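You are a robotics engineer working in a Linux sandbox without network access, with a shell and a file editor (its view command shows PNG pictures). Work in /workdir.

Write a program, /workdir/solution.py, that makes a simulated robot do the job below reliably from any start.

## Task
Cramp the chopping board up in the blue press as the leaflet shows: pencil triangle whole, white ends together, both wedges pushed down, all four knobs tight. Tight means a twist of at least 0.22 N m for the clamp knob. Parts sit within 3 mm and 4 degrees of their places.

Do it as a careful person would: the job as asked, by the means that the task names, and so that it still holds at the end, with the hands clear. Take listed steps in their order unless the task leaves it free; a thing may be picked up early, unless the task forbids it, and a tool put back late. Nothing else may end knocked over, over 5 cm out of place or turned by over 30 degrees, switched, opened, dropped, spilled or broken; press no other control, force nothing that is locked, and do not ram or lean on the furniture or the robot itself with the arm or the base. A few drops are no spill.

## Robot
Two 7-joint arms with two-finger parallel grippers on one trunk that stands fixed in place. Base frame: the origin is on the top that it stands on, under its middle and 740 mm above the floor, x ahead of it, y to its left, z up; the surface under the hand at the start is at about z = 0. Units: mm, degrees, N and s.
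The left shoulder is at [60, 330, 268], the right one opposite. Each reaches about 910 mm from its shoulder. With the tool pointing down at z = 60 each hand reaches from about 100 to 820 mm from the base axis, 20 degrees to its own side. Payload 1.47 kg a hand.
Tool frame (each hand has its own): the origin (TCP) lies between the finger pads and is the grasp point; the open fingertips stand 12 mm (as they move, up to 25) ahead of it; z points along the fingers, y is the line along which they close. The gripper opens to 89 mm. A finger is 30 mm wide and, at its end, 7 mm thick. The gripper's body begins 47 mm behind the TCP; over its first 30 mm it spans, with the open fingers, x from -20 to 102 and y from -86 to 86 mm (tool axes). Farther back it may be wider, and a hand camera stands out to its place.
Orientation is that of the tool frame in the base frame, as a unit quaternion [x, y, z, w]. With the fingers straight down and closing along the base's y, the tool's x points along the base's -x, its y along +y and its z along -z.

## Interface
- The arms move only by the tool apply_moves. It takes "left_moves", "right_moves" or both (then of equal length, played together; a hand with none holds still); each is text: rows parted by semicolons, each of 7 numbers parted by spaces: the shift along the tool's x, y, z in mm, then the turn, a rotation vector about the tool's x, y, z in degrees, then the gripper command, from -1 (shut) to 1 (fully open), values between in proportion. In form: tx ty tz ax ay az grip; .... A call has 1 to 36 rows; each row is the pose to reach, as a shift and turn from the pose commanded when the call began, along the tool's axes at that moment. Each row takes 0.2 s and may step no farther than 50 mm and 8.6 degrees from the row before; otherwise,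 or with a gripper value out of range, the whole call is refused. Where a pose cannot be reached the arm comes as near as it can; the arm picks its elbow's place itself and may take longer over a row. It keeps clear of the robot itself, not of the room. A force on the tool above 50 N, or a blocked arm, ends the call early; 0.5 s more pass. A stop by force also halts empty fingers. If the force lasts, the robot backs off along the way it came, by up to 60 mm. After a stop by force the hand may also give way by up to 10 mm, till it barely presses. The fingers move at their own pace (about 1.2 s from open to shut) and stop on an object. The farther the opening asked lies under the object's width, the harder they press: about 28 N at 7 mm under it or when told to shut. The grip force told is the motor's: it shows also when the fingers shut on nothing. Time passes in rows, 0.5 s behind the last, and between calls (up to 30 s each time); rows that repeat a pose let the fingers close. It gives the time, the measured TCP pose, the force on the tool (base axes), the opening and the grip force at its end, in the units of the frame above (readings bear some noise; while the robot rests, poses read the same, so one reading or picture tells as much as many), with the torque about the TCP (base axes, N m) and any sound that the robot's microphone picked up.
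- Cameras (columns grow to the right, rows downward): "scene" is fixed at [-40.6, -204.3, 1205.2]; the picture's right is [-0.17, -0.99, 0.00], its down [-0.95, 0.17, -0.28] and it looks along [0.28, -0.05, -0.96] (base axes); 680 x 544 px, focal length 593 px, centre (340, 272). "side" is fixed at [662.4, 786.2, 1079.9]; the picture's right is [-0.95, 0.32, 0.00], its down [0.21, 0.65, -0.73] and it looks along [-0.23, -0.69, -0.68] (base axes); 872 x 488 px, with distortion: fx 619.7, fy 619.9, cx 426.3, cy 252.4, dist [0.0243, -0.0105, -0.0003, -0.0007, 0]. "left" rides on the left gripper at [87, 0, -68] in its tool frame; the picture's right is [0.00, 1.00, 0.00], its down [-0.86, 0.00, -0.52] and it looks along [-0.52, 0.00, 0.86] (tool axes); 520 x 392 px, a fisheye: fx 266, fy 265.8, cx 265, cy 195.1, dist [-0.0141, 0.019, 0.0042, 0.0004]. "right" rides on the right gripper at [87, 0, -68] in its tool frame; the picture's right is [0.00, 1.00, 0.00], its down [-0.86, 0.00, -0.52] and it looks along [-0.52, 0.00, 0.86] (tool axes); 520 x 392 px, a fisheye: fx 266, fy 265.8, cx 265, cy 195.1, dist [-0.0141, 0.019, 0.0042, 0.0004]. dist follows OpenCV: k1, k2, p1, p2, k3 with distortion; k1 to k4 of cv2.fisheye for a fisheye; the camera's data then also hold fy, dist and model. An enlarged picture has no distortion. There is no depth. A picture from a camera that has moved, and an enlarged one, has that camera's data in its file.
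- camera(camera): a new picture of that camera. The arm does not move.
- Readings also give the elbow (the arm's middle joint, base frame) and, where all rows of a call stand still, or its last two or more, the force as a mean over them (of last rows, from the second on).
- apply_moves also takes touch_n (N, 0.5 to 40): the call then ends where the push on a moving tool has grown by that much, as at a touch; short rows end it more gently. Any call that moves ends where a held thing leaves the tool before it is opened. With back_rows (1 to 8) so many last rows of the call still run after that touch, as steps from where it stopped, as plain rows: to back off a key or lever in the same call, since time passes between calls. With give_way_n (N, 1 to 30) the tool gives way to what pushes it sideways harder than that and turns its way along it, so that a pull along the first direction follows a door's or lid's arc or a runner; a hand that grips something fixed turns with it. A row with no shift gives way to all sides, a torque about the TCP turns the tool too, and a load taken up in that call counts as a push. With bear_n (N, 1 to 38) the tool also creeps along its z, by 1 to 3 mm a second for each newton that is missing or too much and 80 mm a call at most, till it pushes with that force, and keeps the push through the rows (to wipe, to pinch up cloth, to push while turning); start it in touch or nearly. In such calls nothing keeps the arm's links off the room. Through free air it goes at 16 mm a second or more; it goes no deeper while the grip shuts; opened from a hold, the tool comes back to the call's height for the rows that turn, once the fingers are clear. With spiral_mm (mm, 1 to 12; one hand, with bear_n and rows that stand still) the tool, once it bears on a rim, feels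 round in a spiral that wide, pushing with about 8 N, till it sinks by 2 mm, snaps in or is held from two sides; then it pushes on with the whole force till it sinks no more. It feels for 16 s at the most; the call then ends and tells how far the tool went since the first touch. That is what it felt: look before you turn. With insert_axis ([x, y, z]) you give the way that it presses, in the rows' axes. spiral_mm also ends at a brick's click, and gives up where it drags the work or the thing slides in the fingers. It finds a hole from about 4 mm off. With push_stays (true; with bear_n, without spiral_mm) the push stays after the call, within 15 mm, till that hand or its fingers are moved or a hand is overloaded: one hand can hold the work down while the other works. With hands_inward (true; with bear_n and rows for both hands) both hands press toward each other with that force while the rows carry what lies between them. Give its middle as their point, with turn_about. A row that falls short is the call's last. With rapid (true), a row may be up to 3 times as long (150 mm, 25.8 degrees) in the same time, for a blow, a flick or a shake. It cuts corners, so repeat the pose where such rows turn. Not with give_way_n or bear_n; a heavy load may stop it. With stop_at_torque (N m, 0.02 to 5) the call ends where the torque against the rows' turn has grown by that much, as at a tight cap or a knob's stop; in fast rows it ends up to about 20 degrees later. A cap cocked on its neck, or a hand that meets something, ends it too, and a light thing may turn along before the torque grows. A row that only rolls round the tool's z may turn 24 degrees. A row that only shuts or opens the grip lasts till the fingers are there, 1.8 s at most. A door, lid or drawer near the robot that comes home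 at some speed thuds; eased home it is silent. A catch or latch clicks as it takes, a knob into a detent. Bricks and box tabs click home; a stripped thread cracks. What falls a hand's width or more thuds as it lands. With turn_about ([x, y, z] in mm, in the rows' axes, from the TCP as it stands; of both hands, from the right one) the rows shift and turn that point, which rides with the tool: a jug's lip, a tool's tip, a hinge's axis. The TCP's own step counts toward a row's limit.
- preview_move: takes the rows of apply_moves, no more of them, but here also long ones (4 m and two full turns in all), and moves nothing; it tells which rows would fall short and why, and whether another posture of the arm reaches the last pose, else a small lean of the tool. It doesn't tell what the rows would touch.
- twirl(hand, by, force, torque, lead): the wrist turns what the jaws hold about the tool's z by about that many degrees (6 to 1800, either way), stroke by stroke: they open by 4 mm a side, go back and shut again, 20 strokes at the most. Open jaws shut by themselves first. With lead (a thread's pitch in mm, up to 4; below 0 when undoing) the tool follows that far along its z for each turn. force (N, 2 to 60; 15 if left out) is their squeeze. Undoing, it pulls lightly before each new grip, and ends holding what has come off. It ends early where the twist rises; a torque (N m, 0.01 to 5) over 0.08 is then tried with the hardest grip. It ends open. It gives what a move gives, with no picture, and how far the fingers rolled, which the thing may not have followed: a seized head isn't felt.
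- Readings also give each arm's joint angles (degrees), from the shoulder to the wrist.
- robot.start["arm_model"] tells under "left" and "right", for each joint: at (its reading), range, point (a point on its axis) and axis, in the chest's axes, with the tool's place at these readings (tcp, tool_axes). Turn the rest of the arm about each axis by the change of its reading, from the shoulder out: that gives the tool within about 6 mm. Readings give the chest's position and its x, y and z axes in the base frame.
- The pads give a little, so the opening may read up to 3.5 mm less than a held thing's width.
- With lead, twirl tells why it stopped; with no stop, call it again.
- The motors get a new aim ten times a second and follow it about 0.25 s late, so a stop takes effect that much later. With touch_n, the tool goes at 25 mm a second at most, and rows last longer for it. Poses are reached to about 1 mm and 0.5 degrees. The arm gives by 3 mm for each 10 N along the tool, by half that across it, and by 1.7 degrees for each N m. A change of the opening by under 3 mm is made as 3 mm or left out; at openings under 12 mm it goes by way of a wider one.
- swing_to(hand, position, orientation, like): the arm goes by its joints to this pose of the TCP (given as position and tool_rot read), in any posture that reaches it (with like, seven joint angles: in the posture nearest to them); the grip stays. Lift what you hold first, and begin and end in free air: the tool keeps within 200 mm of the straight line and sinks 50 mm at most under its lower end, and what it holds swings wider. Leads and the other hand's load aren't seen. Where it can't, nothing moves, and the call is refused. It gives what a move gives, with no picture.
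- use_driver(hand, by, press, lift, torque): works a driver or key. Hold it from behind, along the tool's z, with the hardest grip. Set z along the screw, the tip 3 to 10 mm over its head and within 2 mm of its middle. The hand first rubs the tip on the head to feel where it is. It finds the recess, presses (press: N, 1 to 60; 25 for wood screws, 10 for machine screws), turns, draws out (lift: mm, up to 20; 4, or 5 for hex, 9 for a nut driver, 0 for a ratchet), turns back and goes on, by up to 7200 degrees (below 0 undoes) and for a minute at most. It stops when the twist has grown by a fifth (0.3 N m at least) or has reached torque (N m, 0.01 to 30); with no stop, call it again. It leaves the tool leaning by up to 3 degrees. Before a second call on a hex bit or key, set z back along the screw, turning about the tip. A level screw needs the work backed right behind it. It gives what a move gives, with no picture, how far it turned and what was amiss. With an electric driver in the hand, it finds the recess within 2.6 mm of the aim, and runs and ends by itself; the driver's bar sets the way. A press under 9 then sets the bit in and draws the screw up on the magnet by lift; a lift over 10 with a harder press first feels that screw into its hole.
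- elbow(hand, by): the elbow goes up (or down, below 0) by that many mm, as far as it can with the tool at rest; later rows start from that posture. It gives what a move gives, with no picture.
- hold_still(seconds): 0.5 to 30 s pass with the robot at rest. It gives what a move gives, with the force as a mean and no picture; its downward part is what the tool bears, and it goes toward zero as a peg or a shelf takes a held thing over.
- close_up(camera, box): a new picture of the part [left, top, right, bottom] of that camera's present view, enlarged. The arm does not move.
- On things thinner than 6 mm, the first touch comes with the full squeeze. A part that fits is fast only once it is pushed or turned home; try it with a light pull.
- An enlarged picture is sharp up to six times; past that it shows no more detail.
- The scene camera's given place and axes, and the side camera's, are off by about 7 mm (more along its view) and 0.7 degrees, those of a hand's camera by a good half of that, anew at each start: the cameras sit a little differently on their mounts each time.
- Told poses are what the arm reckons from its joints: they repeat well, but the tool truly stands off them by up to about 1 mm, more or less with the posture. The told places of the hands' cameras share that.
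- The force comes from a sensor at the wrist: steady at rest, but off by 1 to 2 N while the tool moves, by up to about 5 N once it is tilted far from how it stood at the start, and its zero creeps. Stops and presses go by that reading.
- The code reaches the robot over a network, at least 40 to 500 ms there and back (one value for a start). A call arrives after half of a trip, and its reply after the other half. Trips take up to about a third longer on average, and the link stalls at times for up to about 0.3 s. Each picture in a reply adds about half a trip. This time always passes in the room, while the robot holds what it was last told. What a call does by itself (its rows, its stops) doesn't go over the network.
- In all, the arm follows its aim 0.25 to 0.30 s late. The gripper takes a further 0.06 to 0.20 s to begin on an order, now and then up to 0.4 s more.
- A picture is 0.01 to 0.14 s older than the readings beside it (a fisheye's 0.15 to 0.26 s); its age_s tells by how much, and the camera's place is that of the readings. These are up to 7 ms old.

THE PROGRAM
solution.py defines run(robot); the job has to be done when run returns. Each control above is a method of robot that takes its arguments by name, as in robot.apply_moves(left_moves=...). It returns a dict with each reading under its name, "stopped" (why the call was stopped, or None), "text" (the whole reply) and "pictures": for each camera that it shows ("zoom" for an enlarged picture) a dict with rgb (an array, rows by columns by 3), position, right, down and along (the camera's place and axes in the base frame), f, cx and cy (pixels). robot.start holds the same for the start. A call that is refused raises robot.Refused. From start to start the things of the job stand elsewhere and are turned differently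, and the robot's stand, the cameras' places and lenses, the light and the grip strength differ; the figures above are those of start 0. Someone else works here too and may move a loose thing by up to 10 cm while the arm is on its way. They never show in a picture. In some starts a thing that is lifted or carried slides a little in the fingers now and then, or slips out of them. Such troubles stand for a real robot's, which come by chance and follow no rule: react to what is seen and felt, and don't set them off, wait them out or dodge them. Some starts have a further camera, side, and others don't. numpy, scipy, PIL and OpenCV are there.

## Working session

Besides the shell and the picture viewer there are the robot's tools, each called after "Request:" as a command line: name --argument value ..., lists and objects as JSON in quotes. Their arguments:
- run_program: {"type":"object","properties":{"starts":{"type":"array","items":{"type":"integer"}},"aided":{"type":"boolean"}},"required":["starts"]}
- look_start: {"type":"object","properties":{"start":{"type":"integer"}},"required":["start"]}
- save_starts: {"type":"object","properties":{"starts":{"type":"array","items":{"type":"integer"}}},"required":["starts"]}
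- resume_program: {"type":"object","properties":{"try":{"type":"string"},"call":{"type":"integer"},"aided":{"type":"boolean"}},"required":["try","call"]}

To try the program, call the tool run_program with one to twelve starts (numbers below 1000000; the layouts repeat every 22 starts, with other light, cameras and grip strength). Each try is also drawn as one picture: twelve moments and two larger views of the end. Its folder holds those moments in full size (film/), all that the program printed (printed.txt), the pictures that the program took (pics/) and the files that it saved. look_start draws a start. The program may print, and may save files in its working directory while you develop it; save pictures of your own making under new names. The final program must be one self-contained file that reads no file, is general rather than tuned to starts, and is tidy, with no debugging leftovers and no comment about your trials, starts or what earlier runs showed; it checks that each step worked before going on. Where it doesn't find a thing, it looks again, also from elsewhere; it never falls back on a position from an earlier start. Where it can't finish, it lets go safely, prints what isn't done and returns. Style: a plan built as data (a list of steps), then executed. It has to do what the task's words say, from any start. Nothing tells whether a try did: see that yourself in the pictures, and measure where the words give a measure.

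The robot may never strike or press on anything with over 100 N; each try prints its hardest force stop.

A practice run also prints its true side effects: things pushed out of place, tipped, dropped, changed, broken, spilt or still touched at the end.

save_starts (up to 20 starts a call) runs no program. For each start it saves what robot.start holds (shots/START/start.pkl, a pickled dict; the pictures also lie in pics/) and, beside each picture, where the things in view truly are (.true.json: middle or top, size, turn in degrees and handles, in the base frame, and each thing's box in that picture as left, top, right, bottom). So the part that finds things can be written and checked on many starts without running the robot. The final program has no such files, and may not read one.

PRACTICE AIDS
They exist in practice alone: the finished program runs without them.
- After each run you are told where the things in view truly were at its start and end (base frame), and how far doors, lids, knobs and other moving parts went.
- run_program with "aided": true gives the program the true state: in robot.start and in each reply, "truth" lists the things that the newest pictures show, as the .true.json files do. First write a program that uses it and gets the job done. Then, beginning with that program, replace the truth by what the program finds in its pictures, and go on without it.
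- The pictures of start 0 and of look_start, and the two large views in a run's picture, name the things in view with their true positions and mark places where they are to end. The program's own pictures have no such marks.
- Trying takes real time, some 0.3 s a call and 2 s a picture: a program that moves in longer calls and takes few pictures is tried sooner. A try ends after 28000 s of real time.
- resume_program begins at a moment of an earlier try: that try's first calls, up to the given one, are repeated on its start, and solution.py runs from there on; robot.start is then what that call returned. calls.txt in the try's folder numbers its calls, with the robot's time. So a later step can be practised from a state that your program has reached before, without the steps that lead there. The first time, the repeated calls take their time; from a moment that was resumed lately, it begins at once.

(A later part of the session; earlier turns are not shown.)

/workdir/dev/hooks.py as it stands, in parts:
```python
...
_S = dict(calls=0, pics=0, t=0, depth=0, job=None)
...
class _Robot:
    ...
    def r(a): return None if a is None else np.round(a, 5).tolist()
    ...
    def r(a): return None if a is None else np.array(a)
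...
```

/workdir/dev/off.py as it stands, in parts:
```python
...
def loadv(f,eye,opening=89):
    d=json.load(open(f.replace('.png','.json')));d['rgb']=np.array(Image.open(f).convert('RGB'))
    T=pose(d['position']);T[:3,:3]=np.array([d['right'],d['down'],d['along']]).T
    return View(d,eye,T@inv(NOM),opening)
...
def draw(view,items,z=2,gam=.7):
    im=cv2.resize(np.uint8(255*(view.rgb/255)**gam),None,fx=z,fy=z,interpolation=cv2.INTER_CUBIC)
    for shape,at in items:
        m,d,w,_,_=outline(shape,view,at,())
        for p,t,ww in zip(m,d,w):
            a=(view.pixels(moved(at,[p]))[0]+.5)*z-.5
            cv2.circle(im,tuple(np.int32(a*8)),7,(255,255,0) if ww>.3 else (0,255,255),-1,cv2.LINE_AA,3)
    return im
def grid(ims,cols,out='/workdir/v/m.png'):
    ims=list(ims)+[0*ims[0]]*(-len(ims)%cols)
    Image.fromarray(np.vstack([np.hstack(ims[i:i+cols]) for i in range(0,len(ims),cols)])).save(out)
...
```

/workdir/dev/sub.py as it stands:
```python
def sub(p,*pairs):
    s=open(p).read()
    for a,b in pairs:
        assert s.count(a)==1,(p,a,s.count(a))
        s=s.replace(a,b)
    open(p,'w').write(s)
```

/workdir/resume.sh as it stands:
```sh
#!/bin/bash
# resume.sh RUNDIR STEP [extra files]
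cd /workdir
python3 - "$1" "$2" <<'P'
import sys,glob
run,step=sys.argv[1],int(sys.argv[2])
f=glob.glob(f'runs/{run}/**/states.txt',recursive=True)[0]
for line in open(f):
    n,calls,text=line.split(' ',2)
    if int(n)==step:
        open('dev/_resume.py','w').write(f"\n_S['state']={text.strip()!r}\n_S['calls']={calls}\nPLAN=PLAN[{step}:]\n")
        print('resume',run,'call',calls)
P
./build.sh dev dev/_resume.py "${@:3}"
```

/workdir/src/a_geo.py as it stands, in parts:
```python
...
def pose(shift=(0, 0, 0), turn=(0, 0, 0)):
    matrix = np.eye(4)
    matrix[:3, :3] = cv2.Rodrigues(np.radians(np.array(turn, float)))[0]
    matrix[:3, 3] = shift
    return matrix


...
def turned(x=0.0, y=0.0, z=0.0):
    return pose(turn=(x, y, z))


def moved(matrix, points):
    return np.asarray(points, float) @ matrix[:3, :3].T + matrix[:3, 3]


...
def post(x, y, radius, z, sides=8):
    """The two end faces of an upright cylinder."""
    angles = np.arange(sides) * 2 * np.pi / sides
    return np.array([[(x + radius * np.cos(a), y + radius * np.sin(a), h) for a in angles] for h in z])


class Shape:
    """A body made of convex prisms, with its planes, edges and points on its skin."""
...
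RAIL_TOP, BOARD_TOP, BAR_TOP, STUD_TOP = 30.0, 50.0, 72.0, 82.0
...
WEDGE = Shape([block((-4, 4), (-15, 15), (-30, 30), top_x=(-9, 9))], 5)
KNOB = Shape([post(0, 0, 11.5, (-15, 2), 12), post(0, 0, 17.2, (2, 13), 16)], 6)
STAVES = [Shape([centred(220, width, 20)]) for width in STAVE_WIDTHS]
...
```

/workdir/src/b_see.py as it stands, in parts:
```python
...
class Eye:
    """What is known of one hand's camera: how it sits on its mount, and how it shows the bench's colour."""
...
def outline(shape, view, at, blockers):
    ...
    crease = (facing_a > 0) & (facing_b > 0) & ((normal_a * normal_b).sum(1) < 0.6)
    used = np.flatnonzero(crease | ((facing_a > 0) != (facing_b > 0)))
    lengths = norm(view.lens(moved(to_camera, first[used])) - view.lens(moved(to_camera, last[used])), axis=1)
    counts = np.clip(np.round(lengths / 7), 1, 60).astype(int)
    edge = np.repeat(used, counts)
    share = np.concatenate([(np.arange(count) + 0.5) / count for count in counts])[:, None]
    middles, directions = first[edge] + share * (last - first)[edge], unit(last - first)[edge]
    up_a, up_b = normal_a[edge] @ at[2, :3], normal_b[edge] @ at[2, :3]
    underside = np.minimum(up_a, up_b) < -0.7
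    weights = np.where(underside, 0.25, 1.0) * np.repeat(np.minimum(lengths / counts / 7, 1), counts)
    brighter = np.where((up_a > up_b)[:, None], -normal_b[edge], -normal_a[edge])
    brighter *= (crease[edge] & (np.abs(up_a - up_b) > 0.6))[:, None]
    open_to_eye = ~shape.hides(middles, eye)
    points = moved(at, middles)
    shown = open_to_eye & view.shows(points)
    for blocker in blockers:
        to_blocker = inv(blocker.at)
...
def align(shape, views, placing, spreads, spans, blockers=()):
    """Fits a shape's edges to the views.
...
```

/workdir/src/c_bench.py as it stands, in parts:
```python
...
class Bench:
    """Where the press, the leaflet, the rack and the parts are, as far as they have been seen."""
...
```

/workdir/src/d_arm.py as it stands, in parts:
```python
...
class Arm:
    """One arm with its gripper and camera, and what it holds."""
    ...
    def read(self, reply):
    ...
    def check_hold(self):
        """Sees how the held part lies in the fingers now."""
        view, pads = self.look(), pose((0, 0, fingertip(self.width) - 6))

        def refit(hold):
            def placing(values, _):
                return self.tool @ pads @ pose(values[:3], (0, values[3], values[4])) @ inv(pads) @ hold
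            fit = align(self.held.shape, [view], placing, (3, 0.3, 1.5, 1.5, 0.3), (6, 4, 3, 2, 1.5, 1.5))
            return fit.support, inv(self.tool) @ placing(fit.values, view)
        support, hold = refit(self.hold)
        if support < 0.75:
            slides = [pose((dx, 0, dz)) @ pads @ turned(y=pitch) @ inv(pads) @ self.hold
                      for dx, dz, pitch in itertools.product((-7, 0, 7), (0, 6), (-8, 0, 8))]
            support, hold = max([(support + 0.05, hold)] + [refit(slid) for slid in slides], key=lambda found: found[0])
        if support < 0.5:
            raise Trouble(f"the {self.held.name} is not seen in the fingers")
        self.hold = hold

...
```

View /workdir/v/m.png

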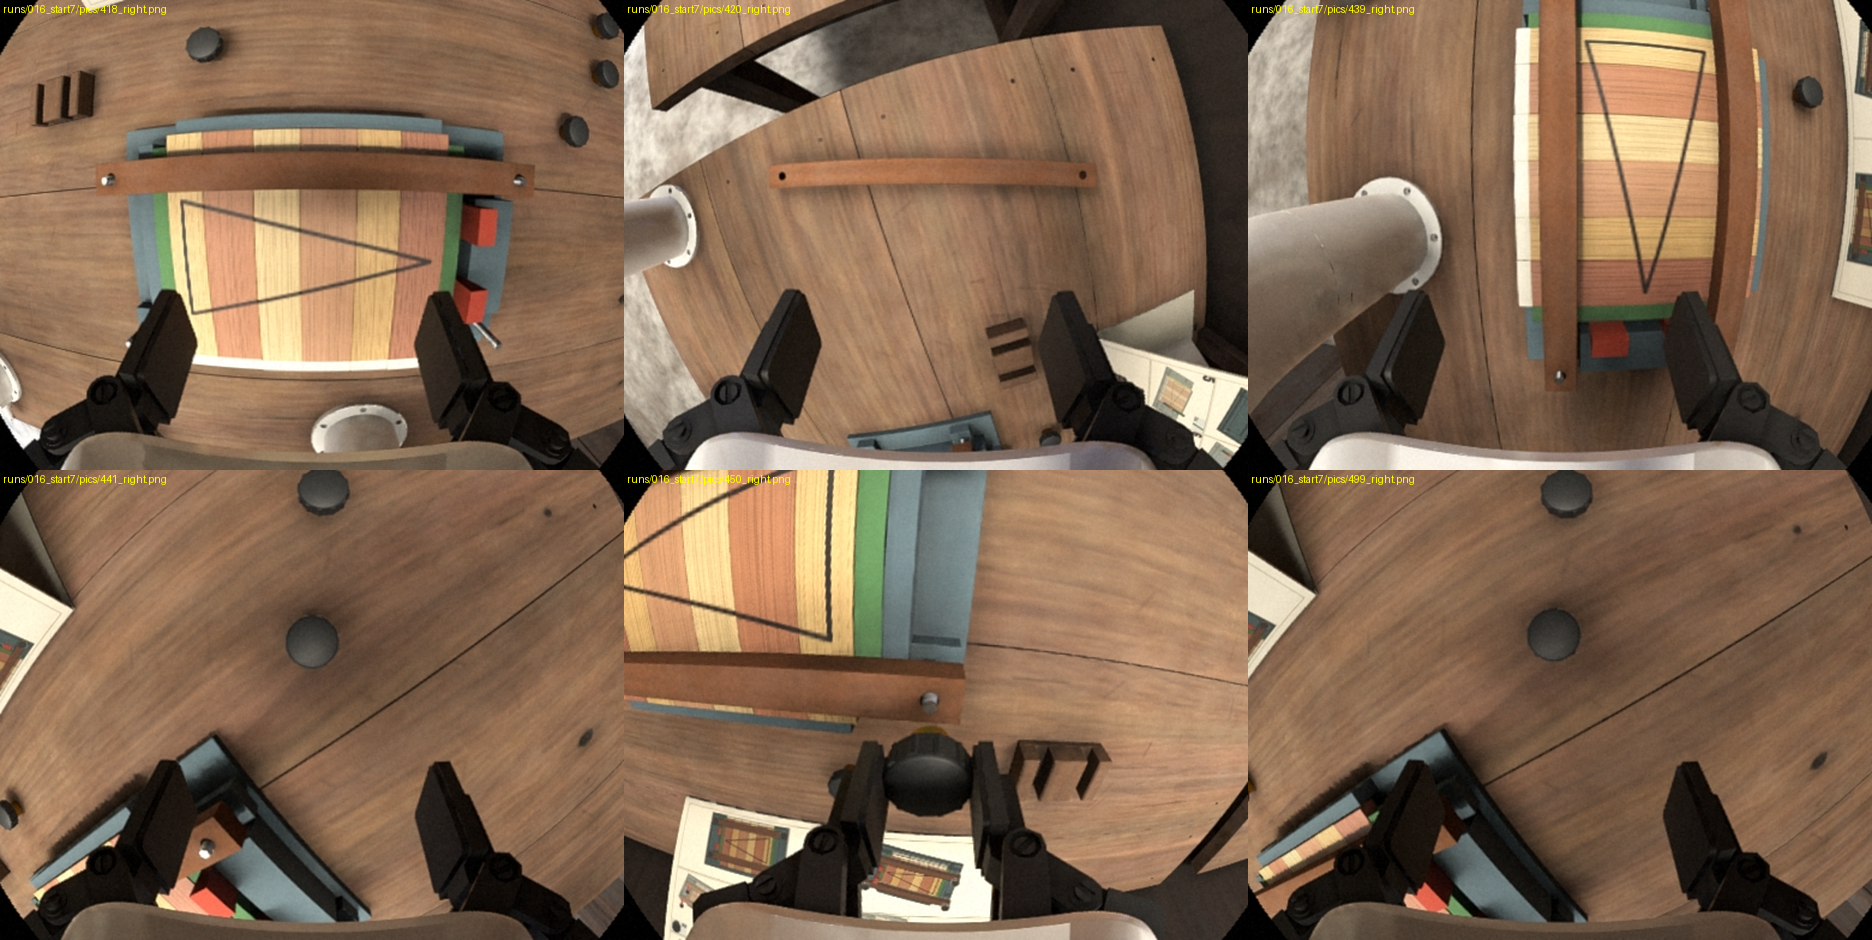

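```bash
cd /workdir && cat dev/off.py; grep -n 'calibrate' runs/016_start7/printed.txt; cat runs/016_start7/pics/450_right.json; sed -n '/^#399/,/^#406/p' runs/016_start7/printed.txt | grep -v Fit | cut -c1-200
```

```text
import glob,json,sys,time,numpy as np,cv2
from PIL import Image
exec(open('/workdir/src/a_geo.py').read()+open('/workdir/src/b_see.py').read()+open('/workdir/src/c_bench.py').read())
np.set_printoptions(precision=2,suppress=True,linewidth=170)
NOM=pose((86.5,0,-68));NOM[:3,:3]=np.array([[0,1,0],[-.856,0,-.517],[-.517,0,.856]]).T
def loadv(f,eye,opening=89):
    d=json.load(open(f.replace('.png','.json')));d['rgb']=np.array(Image.open(f).convert('RGB'))
    T=pose(d['position']);T[:3,:3]=np.array([d['right'],d['down'],d['along']]).T
    return View(d,eye,T@inv(NOM),opening)
def load007(s):
    fs=[f for f in sorted(glob.glob(f'/workdir/runs/007_start{s}/pics/*t.png')) if '000_' not in f]
    E={'left':Eye(),'right':Eye()}
    V=[loadv(f,E['left' if 'left' in f else 'right']) for f in fs]
    E['right'].learn_tint(V[:3]);E['left'].learn_tint(V[6:8])
    return E,V
def draw(view,items,z=2,gam=.7):
    im=cv2.resize(np.uint8(255*(view.rgb/255)**gam),None,fx=z,fy=z,interpolation=cv2.INTER_CUBIC)
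    for shape,at in items:
        m,d,w,_,_=outline(shape,view,at,())
        for p,t,ww in zip(m,d,w):
            a=(view.pixels(moved(at,[p]))[0]+.5)*z-.5
            cv2.circle(im,tuple(np.int32(a*8)),7,(255,255,0) if ww>.3 else (0,255,255),-1,cv2.LINE_AA,3)
    return im
def grid(ims,cols,out='/workdir/v/m.png'):
    ims=list(ims)+[0*ims[0]]*(-len(ims)%cols)
    Image.fromarray(np.vstack([np.hstack(ims[i:i+cols]) for i in range(0,len(ims),cols)])).save(out)
def cal007(s):
    A=((0,800),(-1000,500))
    E,V=load007(s);S=V[:3]+V[6:8]
    sc,x,y,yaw=spot(plan_view('press',S,A,20),A,rectangle(234,389),np.arange(-30,31,2),1,(100,100))[0]
    P1,f=settle(PRESS,flat(x-7.5,y,0,yaw),V[:3],(9,7,5,3,2))
    for h,vs in (('right',V[:6]),('left',V[6:])): P2,f=calibrate(E[h],vs,P1)
    return E,V,P2
def ortho(v,c,h,half=70,k=3):
    x,y=np.meshgrid(np.arange(half,-half,-1/k),np.arange(half,-half,-1/k),indexing='ij')
    im=v.sample(v.rgb,np.stack([x+c[0],y+c[1],0*x+h],-1))
    im=np.uint8(255*(im/max(im.max(),1))**.6)
    for g in range(0,2*half+1,10):
        im[min(g*k,len(im)-1),:6]=255;im[:6,min(g*k,len(im)-1)]=255
    im[half*k,:14]=255;im[:14,half*k]=255
    return im
31:#33   calibrate([] (316.1,-263.3,0.0 y0.1 t0.0)) -> [(314.5,-269.8,0.0 y0.1 t0.0),Fit[s0.87 seen0.95 [-1.6 -6.4 -0.   2.6  1.1 -3.5  0.1  0.2 -0. ]]] 
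41:#44   calibrate([] (314.5,-269.8,0.0 y0.1 t0.0)) -> [(315.7,-268.9,0.0 y-0.0 t0.0),Fit[s0.88 seen0.94 [ 1.2  0.8 -0.1  5.   0.5 -1.5 -0.   0.2 -0.1]]] 
{"position": [306.5, -104.1, 216.6], "right": [-0.0854, 0.9963, 0.0048], "down": [0.855, 0.0709, 0.5137], "along": [0.5115, 0.0479, -0.858], "f": 266.0, "cx": 265.0, "cy": 195.1, "fy": 265.8, "dist": [-0.0141, 0.019, 0.0042, 0.0004], "model": "fisheye", "age_s": 0.226}#399   fetch(knob) -> knobNone 
#401   travel(right (391.2,-96.9,148.1 y-174.8 t0.0)) -> None err[ 0.7 -0.1  0.3] q[ 149.   14. -116.  137.   17.   50. -163.]
#402   look(right) ->  pic49
#402   check_hold(right) -> None hold(-5.2,0.1,30.1 y0.0 t1.0)[ 0.  1. -0.]
#403   travel(right (386.1,-97.5,135.2 y-174.8 t1.0)) -> None err[-0.5  0.   0.4] q[ 149.   12. -114.  139.   16.   48. -162.]
#404   feel(right (386.1,-97.5,118.2 y-174.8 t1.0) 3 1.50) -> True | (386.5,-97.4,122.4 y-174.6 t1.0) f[-0.2  0.3  0. ] m[-4 -2  0] w34.3 part(75.4,172.0,92.2 y-174.6 t0.3)
#405   bear(right 4) -> False | (387.5,-97.2,122.4 y-174.6 t1.2) f[0.  0.1 3.7] m[-9 -4  0] w34.3 part(76.3,172.3,92.2 y-174.6 t0.2)
#408   feel(right (388.6,-100.7,128.4 y-115.0 t1.1) 7 1) -> False | (388.3,-101.1,126.6 y-114.8 t1.1) f[-0.1 -0.1 -0.7] m[ 0 -2  0] w34.3 part(74.3,172.1,96.4 y-114.7 t0.2)
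#411   travel(right (387.6,-97.5,135.2 y-174.8 t1.0)) -> None err[-0.   0.1 -0.2] q[ 156.    9. -121.  138.   12.   48. -159.]
#412   feel(right (387.6,-97.5,118.2 y-174.8 t1.0) 3 1.50) -> True | (387.3,-96.9,122.5 y-174.6 t1.2) f[-0.1  0.4  0. ] m[-3 -3 -1] w34.3 part(76.1,172.6,92.3 y-174.6 t0.2)
#413   bear(right 4) -> False | (387.7,-96.9,122.5 y-174.6 t1.0) f[-1.4  0.8  4.5] m[-1 -2  0] w34.3 part(76.5,172.7,92.3 y-174.6 t0.1)
#416   feel(right (390.2,-100.7,128.2 y-115.1 t1.0) 7 1) -> False | (389.9,-101.2,126.3 y-115.0 t1.0) f[ 0.   0.3 -0.4] m[-4 -1 -1] w34.3 part(76.0,172.1,96.1 y-115.0 t0.1)
#419   travel(right (384.6,-97.5,135.2 y-174.8 t1.0)) -> None err[-0.1  0.1 -0.6] q[ 157.   10. -122.  139.   12.   48. -159.]
#420   feel(right (384.6,-97.5,118.2 y-174.8 t1.0) 3 1.50) -> True | (385.5,-97.6,122.6 y-174.8 t1.1) f[-0.2  0.1  0.2] m[ 2 -4  0] w34.3 part(74.3,171.9,92.4 y-174.8 t0.2)
#421   bear(right 4) -> False | (386.2,-97.1,122.3 y-174.8 t0.9) f[ 0.  -0.1  3.8] m[-2 -8 -1] w34.3 part(75.1,172.4,92.1 y-174.8 t0.1)
#424   feel(right (387.4,-101.3,128.5 y-114.7 t1.4) 7 1) -> False | (387.0,-101.8,126.2 y-114.5 t1.7) f[-0.1  0.1 -0.8] m[-2 -4 -1] w34.3 part(72.9,171.2,95.9 y-114.5 t0.7)
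#427   travel(right (386.1,-96.0,135.2 y-174.8 t1.0)) -> None err[-0.5 -0.6  0.2] q[ 154.   10. -119.  138.   13.   48. -159.]
#428   feel(right (386.1,-96.0,118.2 y-174.8 t1.0) 3 1.50) -> True | (386.6,-95.8,122.4 y-175.0 t1.0) f[-0.4  0.3  0. ] m[-1 -7  0] w34.3 part(75.4,173.7,92.2 y-174.9 t0.1)
#429   bear(right 4) -> False | (387.1,-95.4,122.2 y-175.1 t0.9) f[-1.6 -0.8  5. ] m[-3 -4 -2] w34.3 part(76.0,174.1,92.0 y-175.0 t0.1)
#432   feel(right (389.6,-100.2,128.3 y-115.0 t0.8) 7 1) -> False | (389.0,-100.2,126.9 y-114.7 t1.0) f[-0.3  0.2 -0.5] m[-2 -7 -1] w34.3 part(75.1,173.1,96.7 y-114.6 t0.2)
#435   travel(right (386.1,-99.0,135.2 y-174.8 t1.0)) -> None err[-0.8  0.7 -0. ] q[ 158.    9. -123.  139.   11.   48. -158.]
#436   feel(right (386.1,-99.0,118.2 y-174.8 t1.0) 3 1.50) -> True | (386.4,-99.0,122.4 y-174.8 t0.9) f[-0.4  0.4  0.2] m[-2 -6 -1] w34.3 part(75.3,170.7,92.2 y-174.8 t0.3)
#437   bear(right 4) -> False | (387.1,-98.7,122.3 y-174.8 t0.8) f[0.2 0.5 3.7] m[ -3 -11  -1] w34.3 part(76.1,171.0,92.1 y-174.8 t0.5)
#440   feel(right (388.7,-102.9,128.3 y-115.0 t0.9) 7 1) -> False | (388.2,-103.3,127.0 y-114.9 t1.1) f[-0.2 -0.1 -0.5] m[ 3 -4  0] w34.3 part(74.3,169.9,96.8 y-114.9 t0.2)
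!!TROUBLE the knob does not take to the thread
#440 t961 >> recover()
#441 t963 >> put_aside(right)
#441 t963 >> set_down(right (450.0,-575.0,15.0 y0.0 t0.0))
    elbow {'hand': 'right', 'by': 250} [14.1, 20.6, -46.2, 129.5, 25.3, 37.8, -50.1]
#443   travel(right (454.7,-574.9,59.2 y0.0 t1.0)) -> None err[-1.9 -0.2  0.1] q[ 14.  21. -46. 130.  25.  38. -50.]
#444   feel(right (454.7,-574.9,41.2 y0.0 t1.0) 3 2) -> False | (454.9,-575.2,41.2 y-0.2 t0.9) f[-0.1  0.2 -0.5] m[-2 -4  0] w34.3 part(134.7,-306.3,11.0 y-0.2 t0.1)
#445   grip(right 44.30) -> None | (454.9,-575.2,41.2 y0.2 t0.9) f[-0.2  0.1 -0.4] m[ 0 -5  0] w44.5
#446 t975 ===== 14 screw on a knob {'x': 75.0, 'y': 172.0} real1124
#446 t975 >> fetch(knob)
#447   travel(right (399.3,-545.8,136.3 y-30.0 t20.0)) -> None err[ 0.7 -0.   0.3] q[  6. -19. -42. 156. -30.  21.  19.]
#448   look(right) ->  pic50
#448   locate(right knob(450.0,-575.0,15.0 y0.0 t0.0) -30.00) -> True knob(455.3,-574.5,15.0 y-0.0 t0.0)
#448 t978 >> pick_up(right knob(455.3,-574.5,15.0 y-0.0 t0.0) G[6.0 (455.3,-574.5,40.7 y-30.0 t0.0) o54])
#449   travel(right (455.3,-574.5,70.7 y-30.0 t0.0)) -> None err[-0.6  0.1  0.1] q[ 16.  20. -49. 128.  23.  41. -19.]
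#450   grip(right 54.40) -> None | (454.6,-574.4,70.9 y-29.8 t0.3) f[-0.3 -0.1 -0.1] m[ 2 -6  0] w54.1
#451   feel(right (455.3,-574.5,40.7 y-30.0 t0.0) 5 5) -> False | (455.4,-574.7,40.3 y-29.9 t0.3) f[-0.1  0.  -0.2] m[ 1 -3  0] w54.1
#452   grip(right 0) -> None | (455.5,-574.7,40.5 y-29.9 t0.3) f[-0.2 -0.1 -0.1] m[ 3 -4  0] w34.8
#452   lose(knob(455.3,-574.5,15.0 y-0.0 t0.0)) -> None 
#453   fetch(knob) -> knobNone 
#455   travel(right (390.6,-97.0,147.5 y-174.8 t0.0)) -> None err[-0.  -0.1  0.8] q[  57.   -6.  -22.  138.   -3.   48. -148.]
#456   look(right) ->  pic51
#456   check_hold(right) -> None hold(-6.1,0.2,29.5 y-0.0 t1.1)[-0.   1.1  0. ]
#457   travel(right (385.3,-97.6,134.6 y-174.8 t1.1)) -> None err[-0.  -0.2  0.3] q[  57.   -6.  -22.  139.   -2.   47. -148.]
#458   feel(right (385.3,-97.6,117.6 y-174.8 t1.1) 3 1.50) -> True | (385.6,-97.5,121.9 y-175.2 t0.9) f[ 0.   0.2 -0.1] m[-1 -5  0] w34.8 part(75.4,172.1,92.3 y-175.1 t0.2)
#459   bear(right 4) -> False | (386.1,-97.1,121.9 y-175.2 t0.8) f[-1.6 -0.9  5.9] m[-6 -3 -1] w34.8 part(75.9,172.5,92.3 y-175.1 t0.3)
#462   feel(right (388.0,-102.7,127.6 y-114.7 t0.7) 7 1) -> False | (387.6,-103.0,125.7 y-114.8 t0.9) f[-0.3  0.  -0.7] m[ 1 -6 -1] w34.8 part(74.0,171.1,96.1 y-114.7 t0.2)
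#465   travel(right (386.8,-97.6,134.6 y-174.8 t1.1)) -> None err[ 0.4 -0.1  0.1] q[  61.   -5.  -26.  139.   -2.   47. -148.]
#466   feel(right (386.8,-97.6,117.6 y-174.8 t1.1) 3 1.50) -> True | (386.4,-96.9,122.0 y-174.8 t1.1) f[-0.1 -0.1  0.5] m[ 2 -5  0] w34.8 part(76.1,172.9,92.4 y-174.8 t0.3)
#467   bear(right 4) -> False | (386.9,-96.6,121.6 y-174.8 t1.0) f[-0.8  0.4  3.5] m[ 1 -5  0] w34.8 part(76.6,173.0,92.0 y-174.8 t0.1)
#470   feel(right (390.2,-102.3,127.8 y-114.7 t1.1) 7 1) -> False | (389.1,-102.7,125.6 y-114.7 t1.3) f[-0.2  0.4 -0.5] m[-5 -4  0] w34.8 part(75.2,171.4,96.0 y-114.7 t0.4)
#473   travel(right (383.8,-97.6,134.6 y-174.8 t1.1)) -> None err[-0.6  0.1 -0.4] q[  68.   -6.  -32.  139.   -4.   47. -146.]
#474   feel(right (383.8,-97.6,117.6 y-174.8 t1.1) 3 1.50) -> True | (384.5,-97.4,121.7 y-175.0 t1.0) f[-0.2 -0.5  0.4] m[ 5 -4  0] w34.8 part(74.2,172.3,92.1 y-174.9 t0.1)
#475   bear(right 4) -> False | (385.3,-96.7,121.6 y-175.0 t0.9) f[-1.7 -1.2  6.4] m[-3 -4 -1] w34.8 part(75.1,173.0,92.0 y-174.9 t0.2)
#478   feel(right (387.3,-102.4,127.5 y-115.0 t1.0) 7 1) -> False | (386.4,-102.6,125.6 y-115.0 t1.3) f[ 0.1  0.  -0.6] m[2 1 0] w34.8 part(72.7,171.3,95.9 y-115.0 t0.3)
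#481   travel(right (385.3,-96.1,134.6 y-174.8 t1.1)) -> None err[ 0.5  0.1 -0. ] q[  72.   -6.  -36.  139.   -4.   47. -146.]
#482   feel(right (385.3,-96.1,117.6 y-174.8 t1.1) 3 1.50) -> True | (385.9,-95.4,121.7 y-174.8 t1.4) f[-0.1  0.3  0.3] m[-7 -2  1] w34.8 part(75.4,174.3,92.0 y-174.8 t0.3)
#483   bear(right 4) -> False | (385.6,-95.3,121.7 y-174.8 t1.3) f[-1.  -0.8  4.5] m[-4  2  0] w34.8 part(75.2,174.4,92.1 y-174.8 t0.2)
#486   feel(right (389.3,-100.2,127.5 y-114.4 t1.1) 7 1) -> False | (387.9,-100.9,125.4 y-114.9 t1.2) f[-0.2  0.3 -0.3] m[-3 -4  0] w34.8 part(74.2,173.1,95.8 y-114.9 t0.2)
#489   travel(right (385.3,-99.1,134.6 y-174.8 t1.1)) -> None err[-0.3 -0.2  0.6] q[  76.   -7.  -41.  139.   -6.   47. -145.]
#490   feel(right (385.3,-99.1,117.6 y-174.8 t1.1) 3 1.50) -> True | (385.6,-98.7,121.8 y-175.0 t1.3) f[-0.4  0.4  0.3] m[-6 -7  1] w34.8 part(75.2,171.0,92.2 y-174.9 t0.2)
#491   bear(right 4) -> False | (386.2,-98.3,121.6 y-175.0 t1.0) f[0.6 0.4 3.4] m[-3 -9  1] w34.8 part(75.9,171.4,92.0 y-174.9 t0.2)
#494   feel(right (389.3,-103.8,127.6 y-115.1 t1.0) 7 1) -> False | (387.9,-104.5,125.4 y-115.1 t1.2) f[-0.3  0.4 -0.7] m[-5 -6  1] w34.8 part(74.2,169.5,95.8 y-115.0 t0.1)
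!!TROUBLE the knob does not take to the thread
#494 t1129 >> recover()
#495 t1131 >> put_aside(right)
#495 t1131 >> set_down(right (450.0,-575.0,15.0 y0.0 t0.0))
#496   travel(right (455.5,-574.8,66.6 y-0.0 t1.1)) -> None err[-0.5 -0.2  0.6] q[ 12.  18. -44. 129.  22.  38. -47.]
#497   feel(right (455.5,-574.8,40.6 y-0.0 t1.1) 3 2) -> False | (455.7,-574.5,40.6 y0.3 t0.9) f[-0.1  0.1 -0.5] m[ 0 -2  1] w34.8 part(134.6,-305.8,11.0 y0.4 t0.2)
#498   grip(right 44.80) -> None | (455.7,-574.6,40.6 y0.3 t1.2) f[-0.3  0.5  0.1] m[-6 -6  0] w44.5
#499 t1143 ===== 14 screw on a knob {'x': 75.0, 'y': 172.0} real1305
#499 t1143 >> fetch(knob)
#500   travel(right (399.3,-545.8,136.3 y-30.0 t20.0)) -> None err[0.5 1.1 0.6] q[  4. -19. -41. 156. -29.  21.  19.]
#501   look(right) ->  pic52
#501   locate(right knob(450.0,-575.0,15.0 y0.0 t0.0) -30.00) -> True knob(455.8,-573.6,15.0 y-0.0 t0.0)
#501 t1146 >> pick_up(right knob(455.8,-573.6,15.0 y-0.0 t0.0) G[6.0 (455.8,-573.6,40.7 y-30.0 t0.0) o54])
#502   travel(right (455.8,-573.6,70.7 y-30.0 t0.0)) -> None err[-0.2 -1.  -0.7] q[ 14.  20. -47. 128.  22.  40. -18.]
#503   grip(right 54.40) -> None | (455.6,-574.6,70.1 y-29.9 t0.1) f[-0.1  0.1  0. ] m[-1 -2  1] w54.1
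#504   feel(right (455.8,-573.6,40.7 y-30.0 t0.0) 5 5) -> False | (456.1,-574.0,41.0 y-29.9 t0.1) f[-0.6  0.1 -0.1] m[  0 -10   1] w54.1
#505   grip(right 0) -> None | (456.1,-573.9,41.0 y-29.9 t0.1) f[-0.3  0.2  0. ] m[-1 -7  0] w34.8
#505   lose(knob(455.8,-573.6,15.0 y-0.0 t0.0)) -> None 
#506   fetch(knob) -> knobNone 
#508   travel(right (390.4,-97.0,148.0 y-174.8 t0.0)) -> None err[ 0.6 -0.2 -1.1] q[  48.   -6.  -12.  138.   -2.   48. -148.]
#509   look(right) ->  pic53
#509   check_hold(right) -> None hold(-6.3,0.2,30.2 y0.0 t1.1)[-0.   1.1 -0. ]
#510   travel(right (385.2,-97.7,135.4 y-174.8 t1.1)) -> None err[-0.7 -0.2  0.1] q[  53.   -6.  -18.  139.   -1.   47. -149.]
#511   feel(right (385.2,-97.7,118.4 y-174.8 t1.1) 3 1.50) -> True | (385.4,-97.1,122.4 y-174.8 t1.3) f[-0.4 -0.1  0.3] m[ 0 -5  0] w34.8 part(75.1,172.5,92.0 y-174.8 t0.3)
#512   bear(right 4) -> False | (386.0,-96.6,122.3 y-175.0 t1.1) f[-1.2  0.4  5.5] m[ 1 -5  1] w34.8 part(75.8,173.1,91.9 y-174.9 t0.1)
#515   feel(right (388.5,-102.3,128.4 y-115.2 t1.0) 7 1) -> False | (387.8,-103.0,126.1 y-115.2 t1.2) f[-0.6  0.4 -0.3] m[ -5 -10   0] w34.8 part(74.1,171.2,95.7 y-115.1 t0.3)
#518   travel(right (386.7,-97.7,135.4 y-174.8 t1.1)) -> None err[ 0.2 -0.1  0.2] q[  58.   -5.  -22.  139.   -2.   47. -148.]
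#519   feel(right (386.7,-97.7,118.4 y-174.8 t1.1) 3 1.50) -> True | (387.0,-97.6,122.3 y-175.0 t1.0) f[-0.8  0.1  0.5] m[ -2 -11   1] w34.8 part(76.9,172.1,91.9 y-174.9 t0.1)
#520   bear(right 4) -> False | (387.3,-97.5,122.3 y-174.8 t0.9) f[-1.   0.7  4. ] m[ 2 -6  1] w34.8 part(77.2,172.3,92.0 y-174.8 t0.2)
#523   feel(right (390.5,-102.2,128.4 y-114.5 t0.8) 7 1) -> False | (389.4,-102.5,125.2 y-114.6 t1.0) f[-0.3 -0.1 -0.3] m[ 2 -6  0] w34.8 part(75.8,171.8,94.8 y-114.6 t0.1)
#526   travel(right (383.7,-97.7,135.4 y-174.8 t1.1)) -> None err[-0.2 -0.1  0.1] q[  62.   -6.  -26.  139.   -3.   48. -147.]
#527   feel(right (383.7,-97.7,118.4 y-174.8 t1.1) 3 1.50) -> True | (383.8,-96.8,122.3 y-174.8 t1.1) f[-0.4  0.2  0.5] m[ 0 -8  1] w34.8 part(73.6,172.9,91.9 y-174.8 t0.1)
#528   bear(right 4) -> False | (384.2,-96.5,122.3 y-174.8 t1.0) f[-1.5 -0.6  4.5] m[-4 -6 -1] w34.8 part(74.1,173.2,91.9 y-174.8 t0.2)
#531   feel(right (386.4,-101.7,128.0 y-114.9 t1.0) 7 1) -> False | (386.0,-103.0,125.9 y-115.0 t1.1) f[-0.4  0.2 -0.6] m[-1 -6  0] w34.8 part(72.5,171.2,95.5 y-115.0 t0.2)
#534   travel(right (385.2,-96.2,135.4 y-174.8 t1.1)) -> None err[ 0.1 -0.6  0. ] q[  68.   -6.  -32.  139.   -4.   47. -147.]
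#535   feel(right (385.2,-96.2,118.4 y-174.8 t1.1) 3 1.50) -> True | (385.8,-95.6,122.3 y-174.6 t1.0) f[-0.4  0.1  0.4] m[ 2 -9  1] w34.8 part(75.7,174.0,91.9 y-174.6 t0.1)
#536   bear(right 4) -> False | (385.8,-95.1,122.3 y-174.6 t1.0) f[-1.4  0.2  4. ] m[  5 -10   1] w34.8 part(75.7,174.5,91.9 y-174.6 t0.1)
#539   feel(right (388.5,-101.1,128.1 y-114.8 t0.8) 7 1) -> False | (388.1,-101.4,126.0 y-115.3 t1.0) f[-0.7  0.  -0.3] m[  2 -11   0] w34.8 part(74.5,172.8,95.6 y-115.3 t0.1)
#542   travel(right (385.2,-99.2,135.4 y-174.8 t1.1)) -> None err[-0.5 -0.3  0.7] q[  72.   -6.  -37.  139.   -5.   47. -146.]
#543   feel(right (385.2,-99.2,118.4 y-174.8 t1.1) 3 1.50) -> True | (385.7,-98.4,122.1 y-174.8 t1.2) f[-0.6 -0.1  0.4] m[ 0 -9  1] w34.8 part(75.5,171.2,91.7 y-174.8 t0.1)
#544   bear(right 4) -> False | (386.1,-98.0,122.1 y-174.8 t1.1) f[-1.4 -0.6  4.4] m[-3 -6  0] w34.8 part(75.9,171.7,91.7 y-174.8 t0.1)
#547   feel(right (389.0,-103.6,128.1 y-115.0 t1.1) 7 1) -> False | (388.1,-104.1,125.8 y-114.7 t1.2) f[-0.3  0.4 -0.3] m[-4 -4  0] w34.8 part(74.5,170.1,95.4 y-114.7 t0.1)
!!TROUBLE the knob does not take to the thread
#547 t1295 >> recover()
#548 t1296 >> put_aside(right)
#548 t1296 >> set_down(right (450.0,-575.0,15.0 y0.0 t0.0))
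#549   travel(right (455.7,-574.8,59.4 y0.0 t1.1)) -> None err[-2.2 -0.3 -1.3] q[  9.  19. -41. 130.  22.  37. -48.]
#550   feel(right (455.7,-574.8,41.4 y0.0 t1.1) 3 2) -> False | (456.1,-574.9,41.2 y0.2 t1.1) f[-0.5 -0.3 -0.2] m[ 6 -8  0] w34.8 part(134.9,-305.8,10.8 y0.3 t0.5)
#551   grip(right 44.80) -> None | (456.1,-574.9,41.2 y0.2 t1.1) f[-0.5 -0.3  0.1] m[ 5 -9  0] w44.7
#553   travel(right (300.9,-674.0,360.0 y-55.0 t0.0)) -> None err[0.1 0.4 0.7] q[  2. -18. -48. 107. -14.  86.  12.]
    swing_to {'hand': 'right', 'position': [300.90210326743943, -674.0438586013765, 360.0], 'orientation': [0.8870108331782217, -0.4617486132350339, -2.827394806045067e-17, 5.4313748883036805e-17], 'l
Not done: screw on a knob; screw on a knob; screw on a knob; screw on a knob; tighten a knob; tighten a knob; tighten a knob; tighten a knob; tighten a knob; tighten a knob; tighten a knob; tighten a 
END calls 554 pics 53 t1312.9 real1514
```

```bash
cd /workdir && cat >> dev/off.py <<'E'
def state(run,step):
    for line in open(f'/workdir/runs/{run}/states.txt'):
        n,calls,text=line.split(' ',2)
        if int(n)==step: d=json.loads(text)
    b=Bench();r=lambda a:None if a is None else np.array(a)
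    for t,(at,place,seen,h) in zip([b.press,b.leaflet,b.rack]+b.parts,d['things']): t.at,t.place,t.last_seen=r(at),r(place),r(seen)
    b.border=np.float32(d['border']);E={}
    for s,(m,t) in zip(('left','right'),d['eyes']):
        E[s]=Eye();E[s].mount,E[s].tint,E[s].calibrated=r(m),r(t),True
    return b,E
def pics(run):
    import os
    return sorted([f for f in glob.glob(f'/workdir/runs/{run}/pics/*t.png') if '/000_' not in f],key=lambda f:int(os.path.basename(f).split('_')[0]))
E
cat > dev/t7.py <<'E'
exec(open('/workdir/dev/off.py').read())
b,E=state('016_start7',14)
ims=[]
for n in (450,508):
    v=loadv(f'runs/016_start7/pics/{n}_right.png',E['right'],34.5)
    for hold in (pose((0,0,26))@turned(x=180),pose((-5.2,0,30.1))@turned(x=180)):
        v.free[:]=1
        ims.append(draw(v,[(KNOB,v.tool@hold)],z=6,gam=.5)[190*6:320*6,190*6:320*6])
grid(ims,2)
E
python3 dev/t7.py
```

```text
(no output)
```

View /workdir/v/m.png

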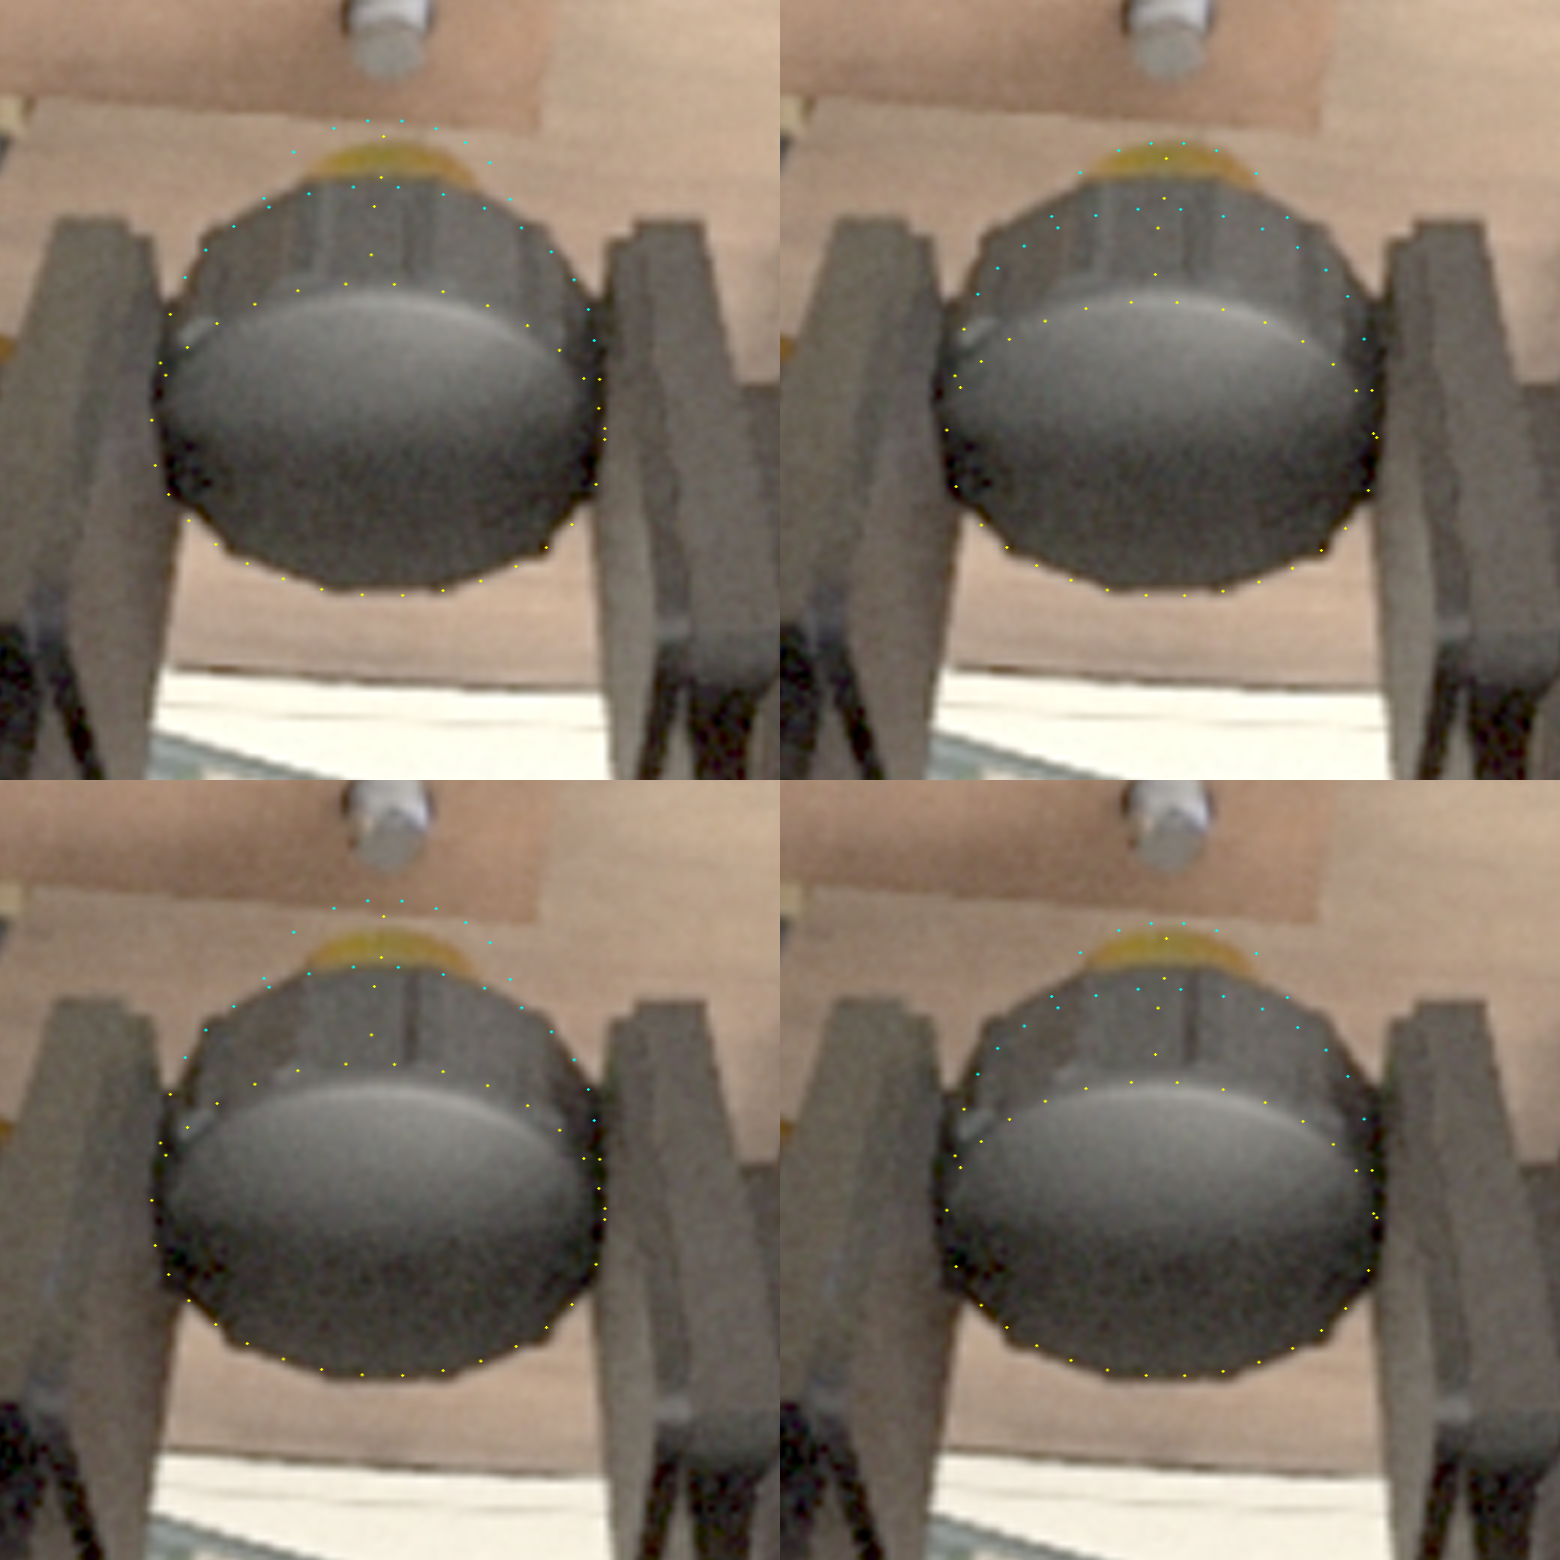

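```bash
cd /workdir && python3 - <<'E'
import sys; sys.path.insert(0,'dev')
from sub import sub
sub('src/a_geo.py',("post(0, 0, 11.5, (-15, 2), 12), post(0, 0, 17.2, (2, 13), 16)","post(0, 0, 9.8, (-15, 1), 12), post(0, 0, 17.2, (1, 12.5), 16)"))
sub('src/b_see.py',("underside = np.minimum(up_a, up_b) < -0.7","underside = (np.minimum(up_a, up_b) < -0.7) & (moved(at, middles)[:, 2] < BAR_TOP)"))
sub('src/d_arm.py',("(3, 0.3, 1.5, 1.5, 0.3)","(1, 0.3, 2, 1.5, 0.3)"),("if support < 0.75:","if support < 0.65:"),("(support + 0.05, hold)","(support + 0.12, hold)"))
E
cat > dev/t7.py <<'E'
exec(open('/workdir/dev/off.py').read())
b,E=state('016_start7',14)
ims=[]
for n in (450,508,564):
    v=loadv(f'runs/016_start7/pics/{n}_right.png',E['right'],34.5)
    pads=pose((0,0,18.7))
    for h0 in (pose((0,0,26)),pose((0,0,21)),pose((3,0,26))):
        hold=h0@turned(x=180)
        def placing(values,_): return v.tool@pads@pose(values[:3],(0,values[3],values[4]))@inv(pads)@hold
        fit=align(KNOB,[v],placing,(1,.3,2,1.5,.3),(6,4,3,2,1.5,1.5))
        print(n,h0[:3,3],fit,(inv(v.tool)@placing(fit.values,0))[:3,3])
E
python3 dev/t7.py
cat > dev/_truth.py <<'E'

def _tr(arm, name):
    r = arm.robot.camera(camera='right')
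    _S['calls'] -= 0
    print('      truth', [(t['centre'], t['tilt']) for t in r['truth'] if name in t['name'] and t['centre'][2] > 35])
_sh = Arm.shift
def _shift(a, w):
    _sh(a, w); _tr(a, 'wedge')
Arm.shift = _shift
_lg = Arm.let_go
def _letgo(a, m):
    k = a.held.kind; _lg(a, m); _tr(a, k)
Arm.let_go = _letgo
_lf = Arm.lift
def _lift(a, m):
    _lf(a, m); _tr(a, 'wedge')
Arm.lift = _lift
PLAN = PLAN[:3]
E
./resume.sh 016_start7 9 dev/_truth.py
```

```text
450 [ 0.  0. 26.] Fit(values=array([-0.29,  0.06, -0.46,  1.19,  0.  ]), support=np.float64(0.5590609360352999), seen=np.float64(0.6807460795349992)) [-0.14  0.06 25.54]
450 [ 0.  0. 21.] Fit(values=array([ 0.7 ,  0.  ,  3.73,  1.34, -0.  ]), support=np.float64(0.6128046806969475), seen=np.float64(0.6766790302883622)) [ 0.75  0.   24.73]
450 [ 3.  0. 26.] Fit(values=array([-0.97,  0.08, -2.16,  0.97,  0.01]), support=np.float64(0.5912748269338737), seen=np.float64(0.6757915256922157)) [ 2.15  0.08 23.78]
508 [ 0.  0. 26.] Fit(values=array([-0.63,  0.06, -1.21,  1.2 ,  0.  ]), support=np.float64(0.5791672320944893), seen=np.float64(0.6835353422471706)) [-0.48  0.06 24.78]
508 [ 0.  0. 21.] Fit(values=array([0.37, 0.03, 2.94, 1.53, 0.  ]), support=np.float64(0.6199170822881023), seen=np.float64(0.682923766251823)) [ 0.44  0.03 23.94]
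508 [ 3.  0. 26.] Fit(values=array([-1.03,  0.12, -3.11,  1.18,  0.01]), support=np.float64(0.6062062879171479), seen=np.float64(0.675212674718664)) [ 2.12  0.12 22.83]
564 [ 0.  0. 26.] Fit(values=array([ 0.26, -0.01, -1.11,  0.61,  0.  ]), support=np.float64(0.537206957535747), seen=np.float64(0.6829273888453373)) [ 0.34 -0.01 24.89]
564 [ 0.  0. 21.] Fit(values=array([1.2 , 0.  , 3.01, 1.47, 0.  ]), support=np.float64(0.654201221163911), seen=np.float64(0.6765251111878836)) [ 1.26  0.   24.01]
564 [ 3.  0. 26.] Fit(values=array([-1.12,  0.11, -2.53,  1.28,  0.01]), support=np.float64(0.6453242316939612), seen=np.float64(0.6756094239138325)) [ 2.04  0.11 23.4 ]
resume 016_start7 call 242
1568 solution.py
```

Request:
resume_program --try "016_start7" --call 242 --aided true

```text
start 7: the program ran to its end; ended at 745 s after 199 calls; force stops 0; side effects: none; picture: runs/017_start7/film.png
truly, at the start (base frame, mm): marked stave middle [291.0, -579.0, 10.0], turned 85.0 degrees; marked stave middle [221.0, -34.0, 10.0], turned 84.0 degrees; marked stave middle [317.0, -494.0, 10.0], turned -90.0 degrees; marked stave middle [434.0, 140.0, 10.0], turned -76.0 degrees; marked stave middle [293.0, -661.0, 10.0], turned 81.0 degrees; marked stave middle [304.0, 51.0, 10.0], turned -88.0 degrees; green packing strip middle [471.0, -148.0, 9.0], turned 1.0 degrees; clamping bar middle [456.0, 274.0, 11.0], turned -17.0 degrees; red wedge middle [524.0, -240.0, 30.0], turned 137.0 degrees; green packing strip middle [496.0, -426.0, 9.0], turned -15.0 degrees; clamping bar middle [564.0, -812.0, 11.0], turned 154.0 degrees; red wedge middle [527.0, -77.0, 30.0], turned -68.0 degrees; clamp knob middle [453.0, -566.0, 15.0], turned -140.0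 degrees; clamp knob middle [609.0, -646.0, 15.0], turned 131.0 degrees; clamp knob middle [538.0, -633.0, 15.0], turned 77.0 degrees; clamp knob middle [518.0, -166.0, 15.0], turned 104.0 degrees
truly, at the end (base frame, mm): marked stave middle [316.0, -161.0, 40.0], turned -90.0 degrees; marked stave middle [316.0, -200.0, 40.0], turned -90.0 degrees; marked stave middle [315.0, -241.0, 40.0], turned -90.0 degrees; marked stave middle [315.0, -283.0, 40.0], turned -90.0 degrees; marked stave middle [316.0, -324.0, 40.0], turned -90.0 degrees; marked stave middle [315.0, -363.0, 40.0], turned -90.0 degrees; green packing strip middle [316.0, -391.0, 39.0], turned -90.0 degrees; clamping bar middle [456.0, 274.0, 11.0], turned -17.0 degrees; red wedge middle [351.0, -406.0, 49.0], turned 90.0 degrees; green packing strip middle [315.0, -136.0, 39.0], turned -90.0 degrees; clamping bar middle [564.0, -812.0, 11.0], turned 154.0 degrees; red wedge middle [283.0, -406.0, 50.0], turned 90.0 degrees; clamp knob middle [453.0, -566.0, 15.0], turned -140.0 degrees; clamp knob middle [609.0, -646.0, 15.0], turned 131.0 degrees; clamp knob middle [538.0, -633.0, 15.0], turned 77.0 degrees; clamp knob middle [518.0, -166.0, 15.0], turned 104.0 degrees
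```

```bash
cd /workdir && cat > dev/t8.py <<'E'
exec(open('/workdir/dev/off.py').read())
b,E=state('016_start7',14)
V=[loadv(f'runs/016_start7/pics/{n}_right.png',E['right'],34.5) for n in (450,508,564)]
pads=pose((0,0,18.7));res=[]
for r0,r1,z0,z1,rh in itertools.product((17.2,),(16,16.6,17.2),(0,1,2),(11,12,13),(9,9.8)):
    K=Shape([post(0,0,rh,(-15,z0),12),np.array([post(0,0,r0,(z0,z1),16)[0],post(0,0,r1,(z0,z1),16)[1]])],6)
    out=[]
    for v,z in zip(V,(26.1,25.5,26)):
        hold=pose((0,0,z))@turned(x=180)
        def placing(values,_): return v.tool@pads@pose(values[:3],(0,values[3],values[4]))@inv(pads)@hold
        fit=align(K,[v],placing,(1,.3,2,1.5,.3),(4,2,1.5))
        out.append([fit.support,*fit.values[[0,2,3]]])
    res.append((np.mean(out,0).round(2).tolist(),r1,z0,z1,rh))
for r in sorted(res)[::-1][:10]: print(r)
E
python3 dev/t8.py
```

```text
([0.88, -0.3, -0.5, -0.33], 16.6, 0, 13, 9.8)
([0.86, 0.15, -0.96, -1.63], 16, 0, 13, 9.8)
([0.86, 0.09, -0.8, 0.19], 16.6, 0, 13, 9)
([0.86, -0.25, -0.4, 1.59], 17.2, 0, 13, 9)
([0.84, -0.54, -0.19, 1.13], 17.2, 0, 13, 9.8)
([0.83, 1.04, -1.58, -0.94], 16, 1, 13, 9)
([0.83, 0.83, -2.35, -1.11], 16, 0, 12, 9.8)
([0.82, 0.69, -1.34, -1.56], 16, 1, 13, 9.8)
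([0.81, 0.7, -1.25, 0.38], 16.6, 1, 13, 9)
([0.81, 0.48, -2.05, 0.24], 16.6, 0, 12, 9.8)
```

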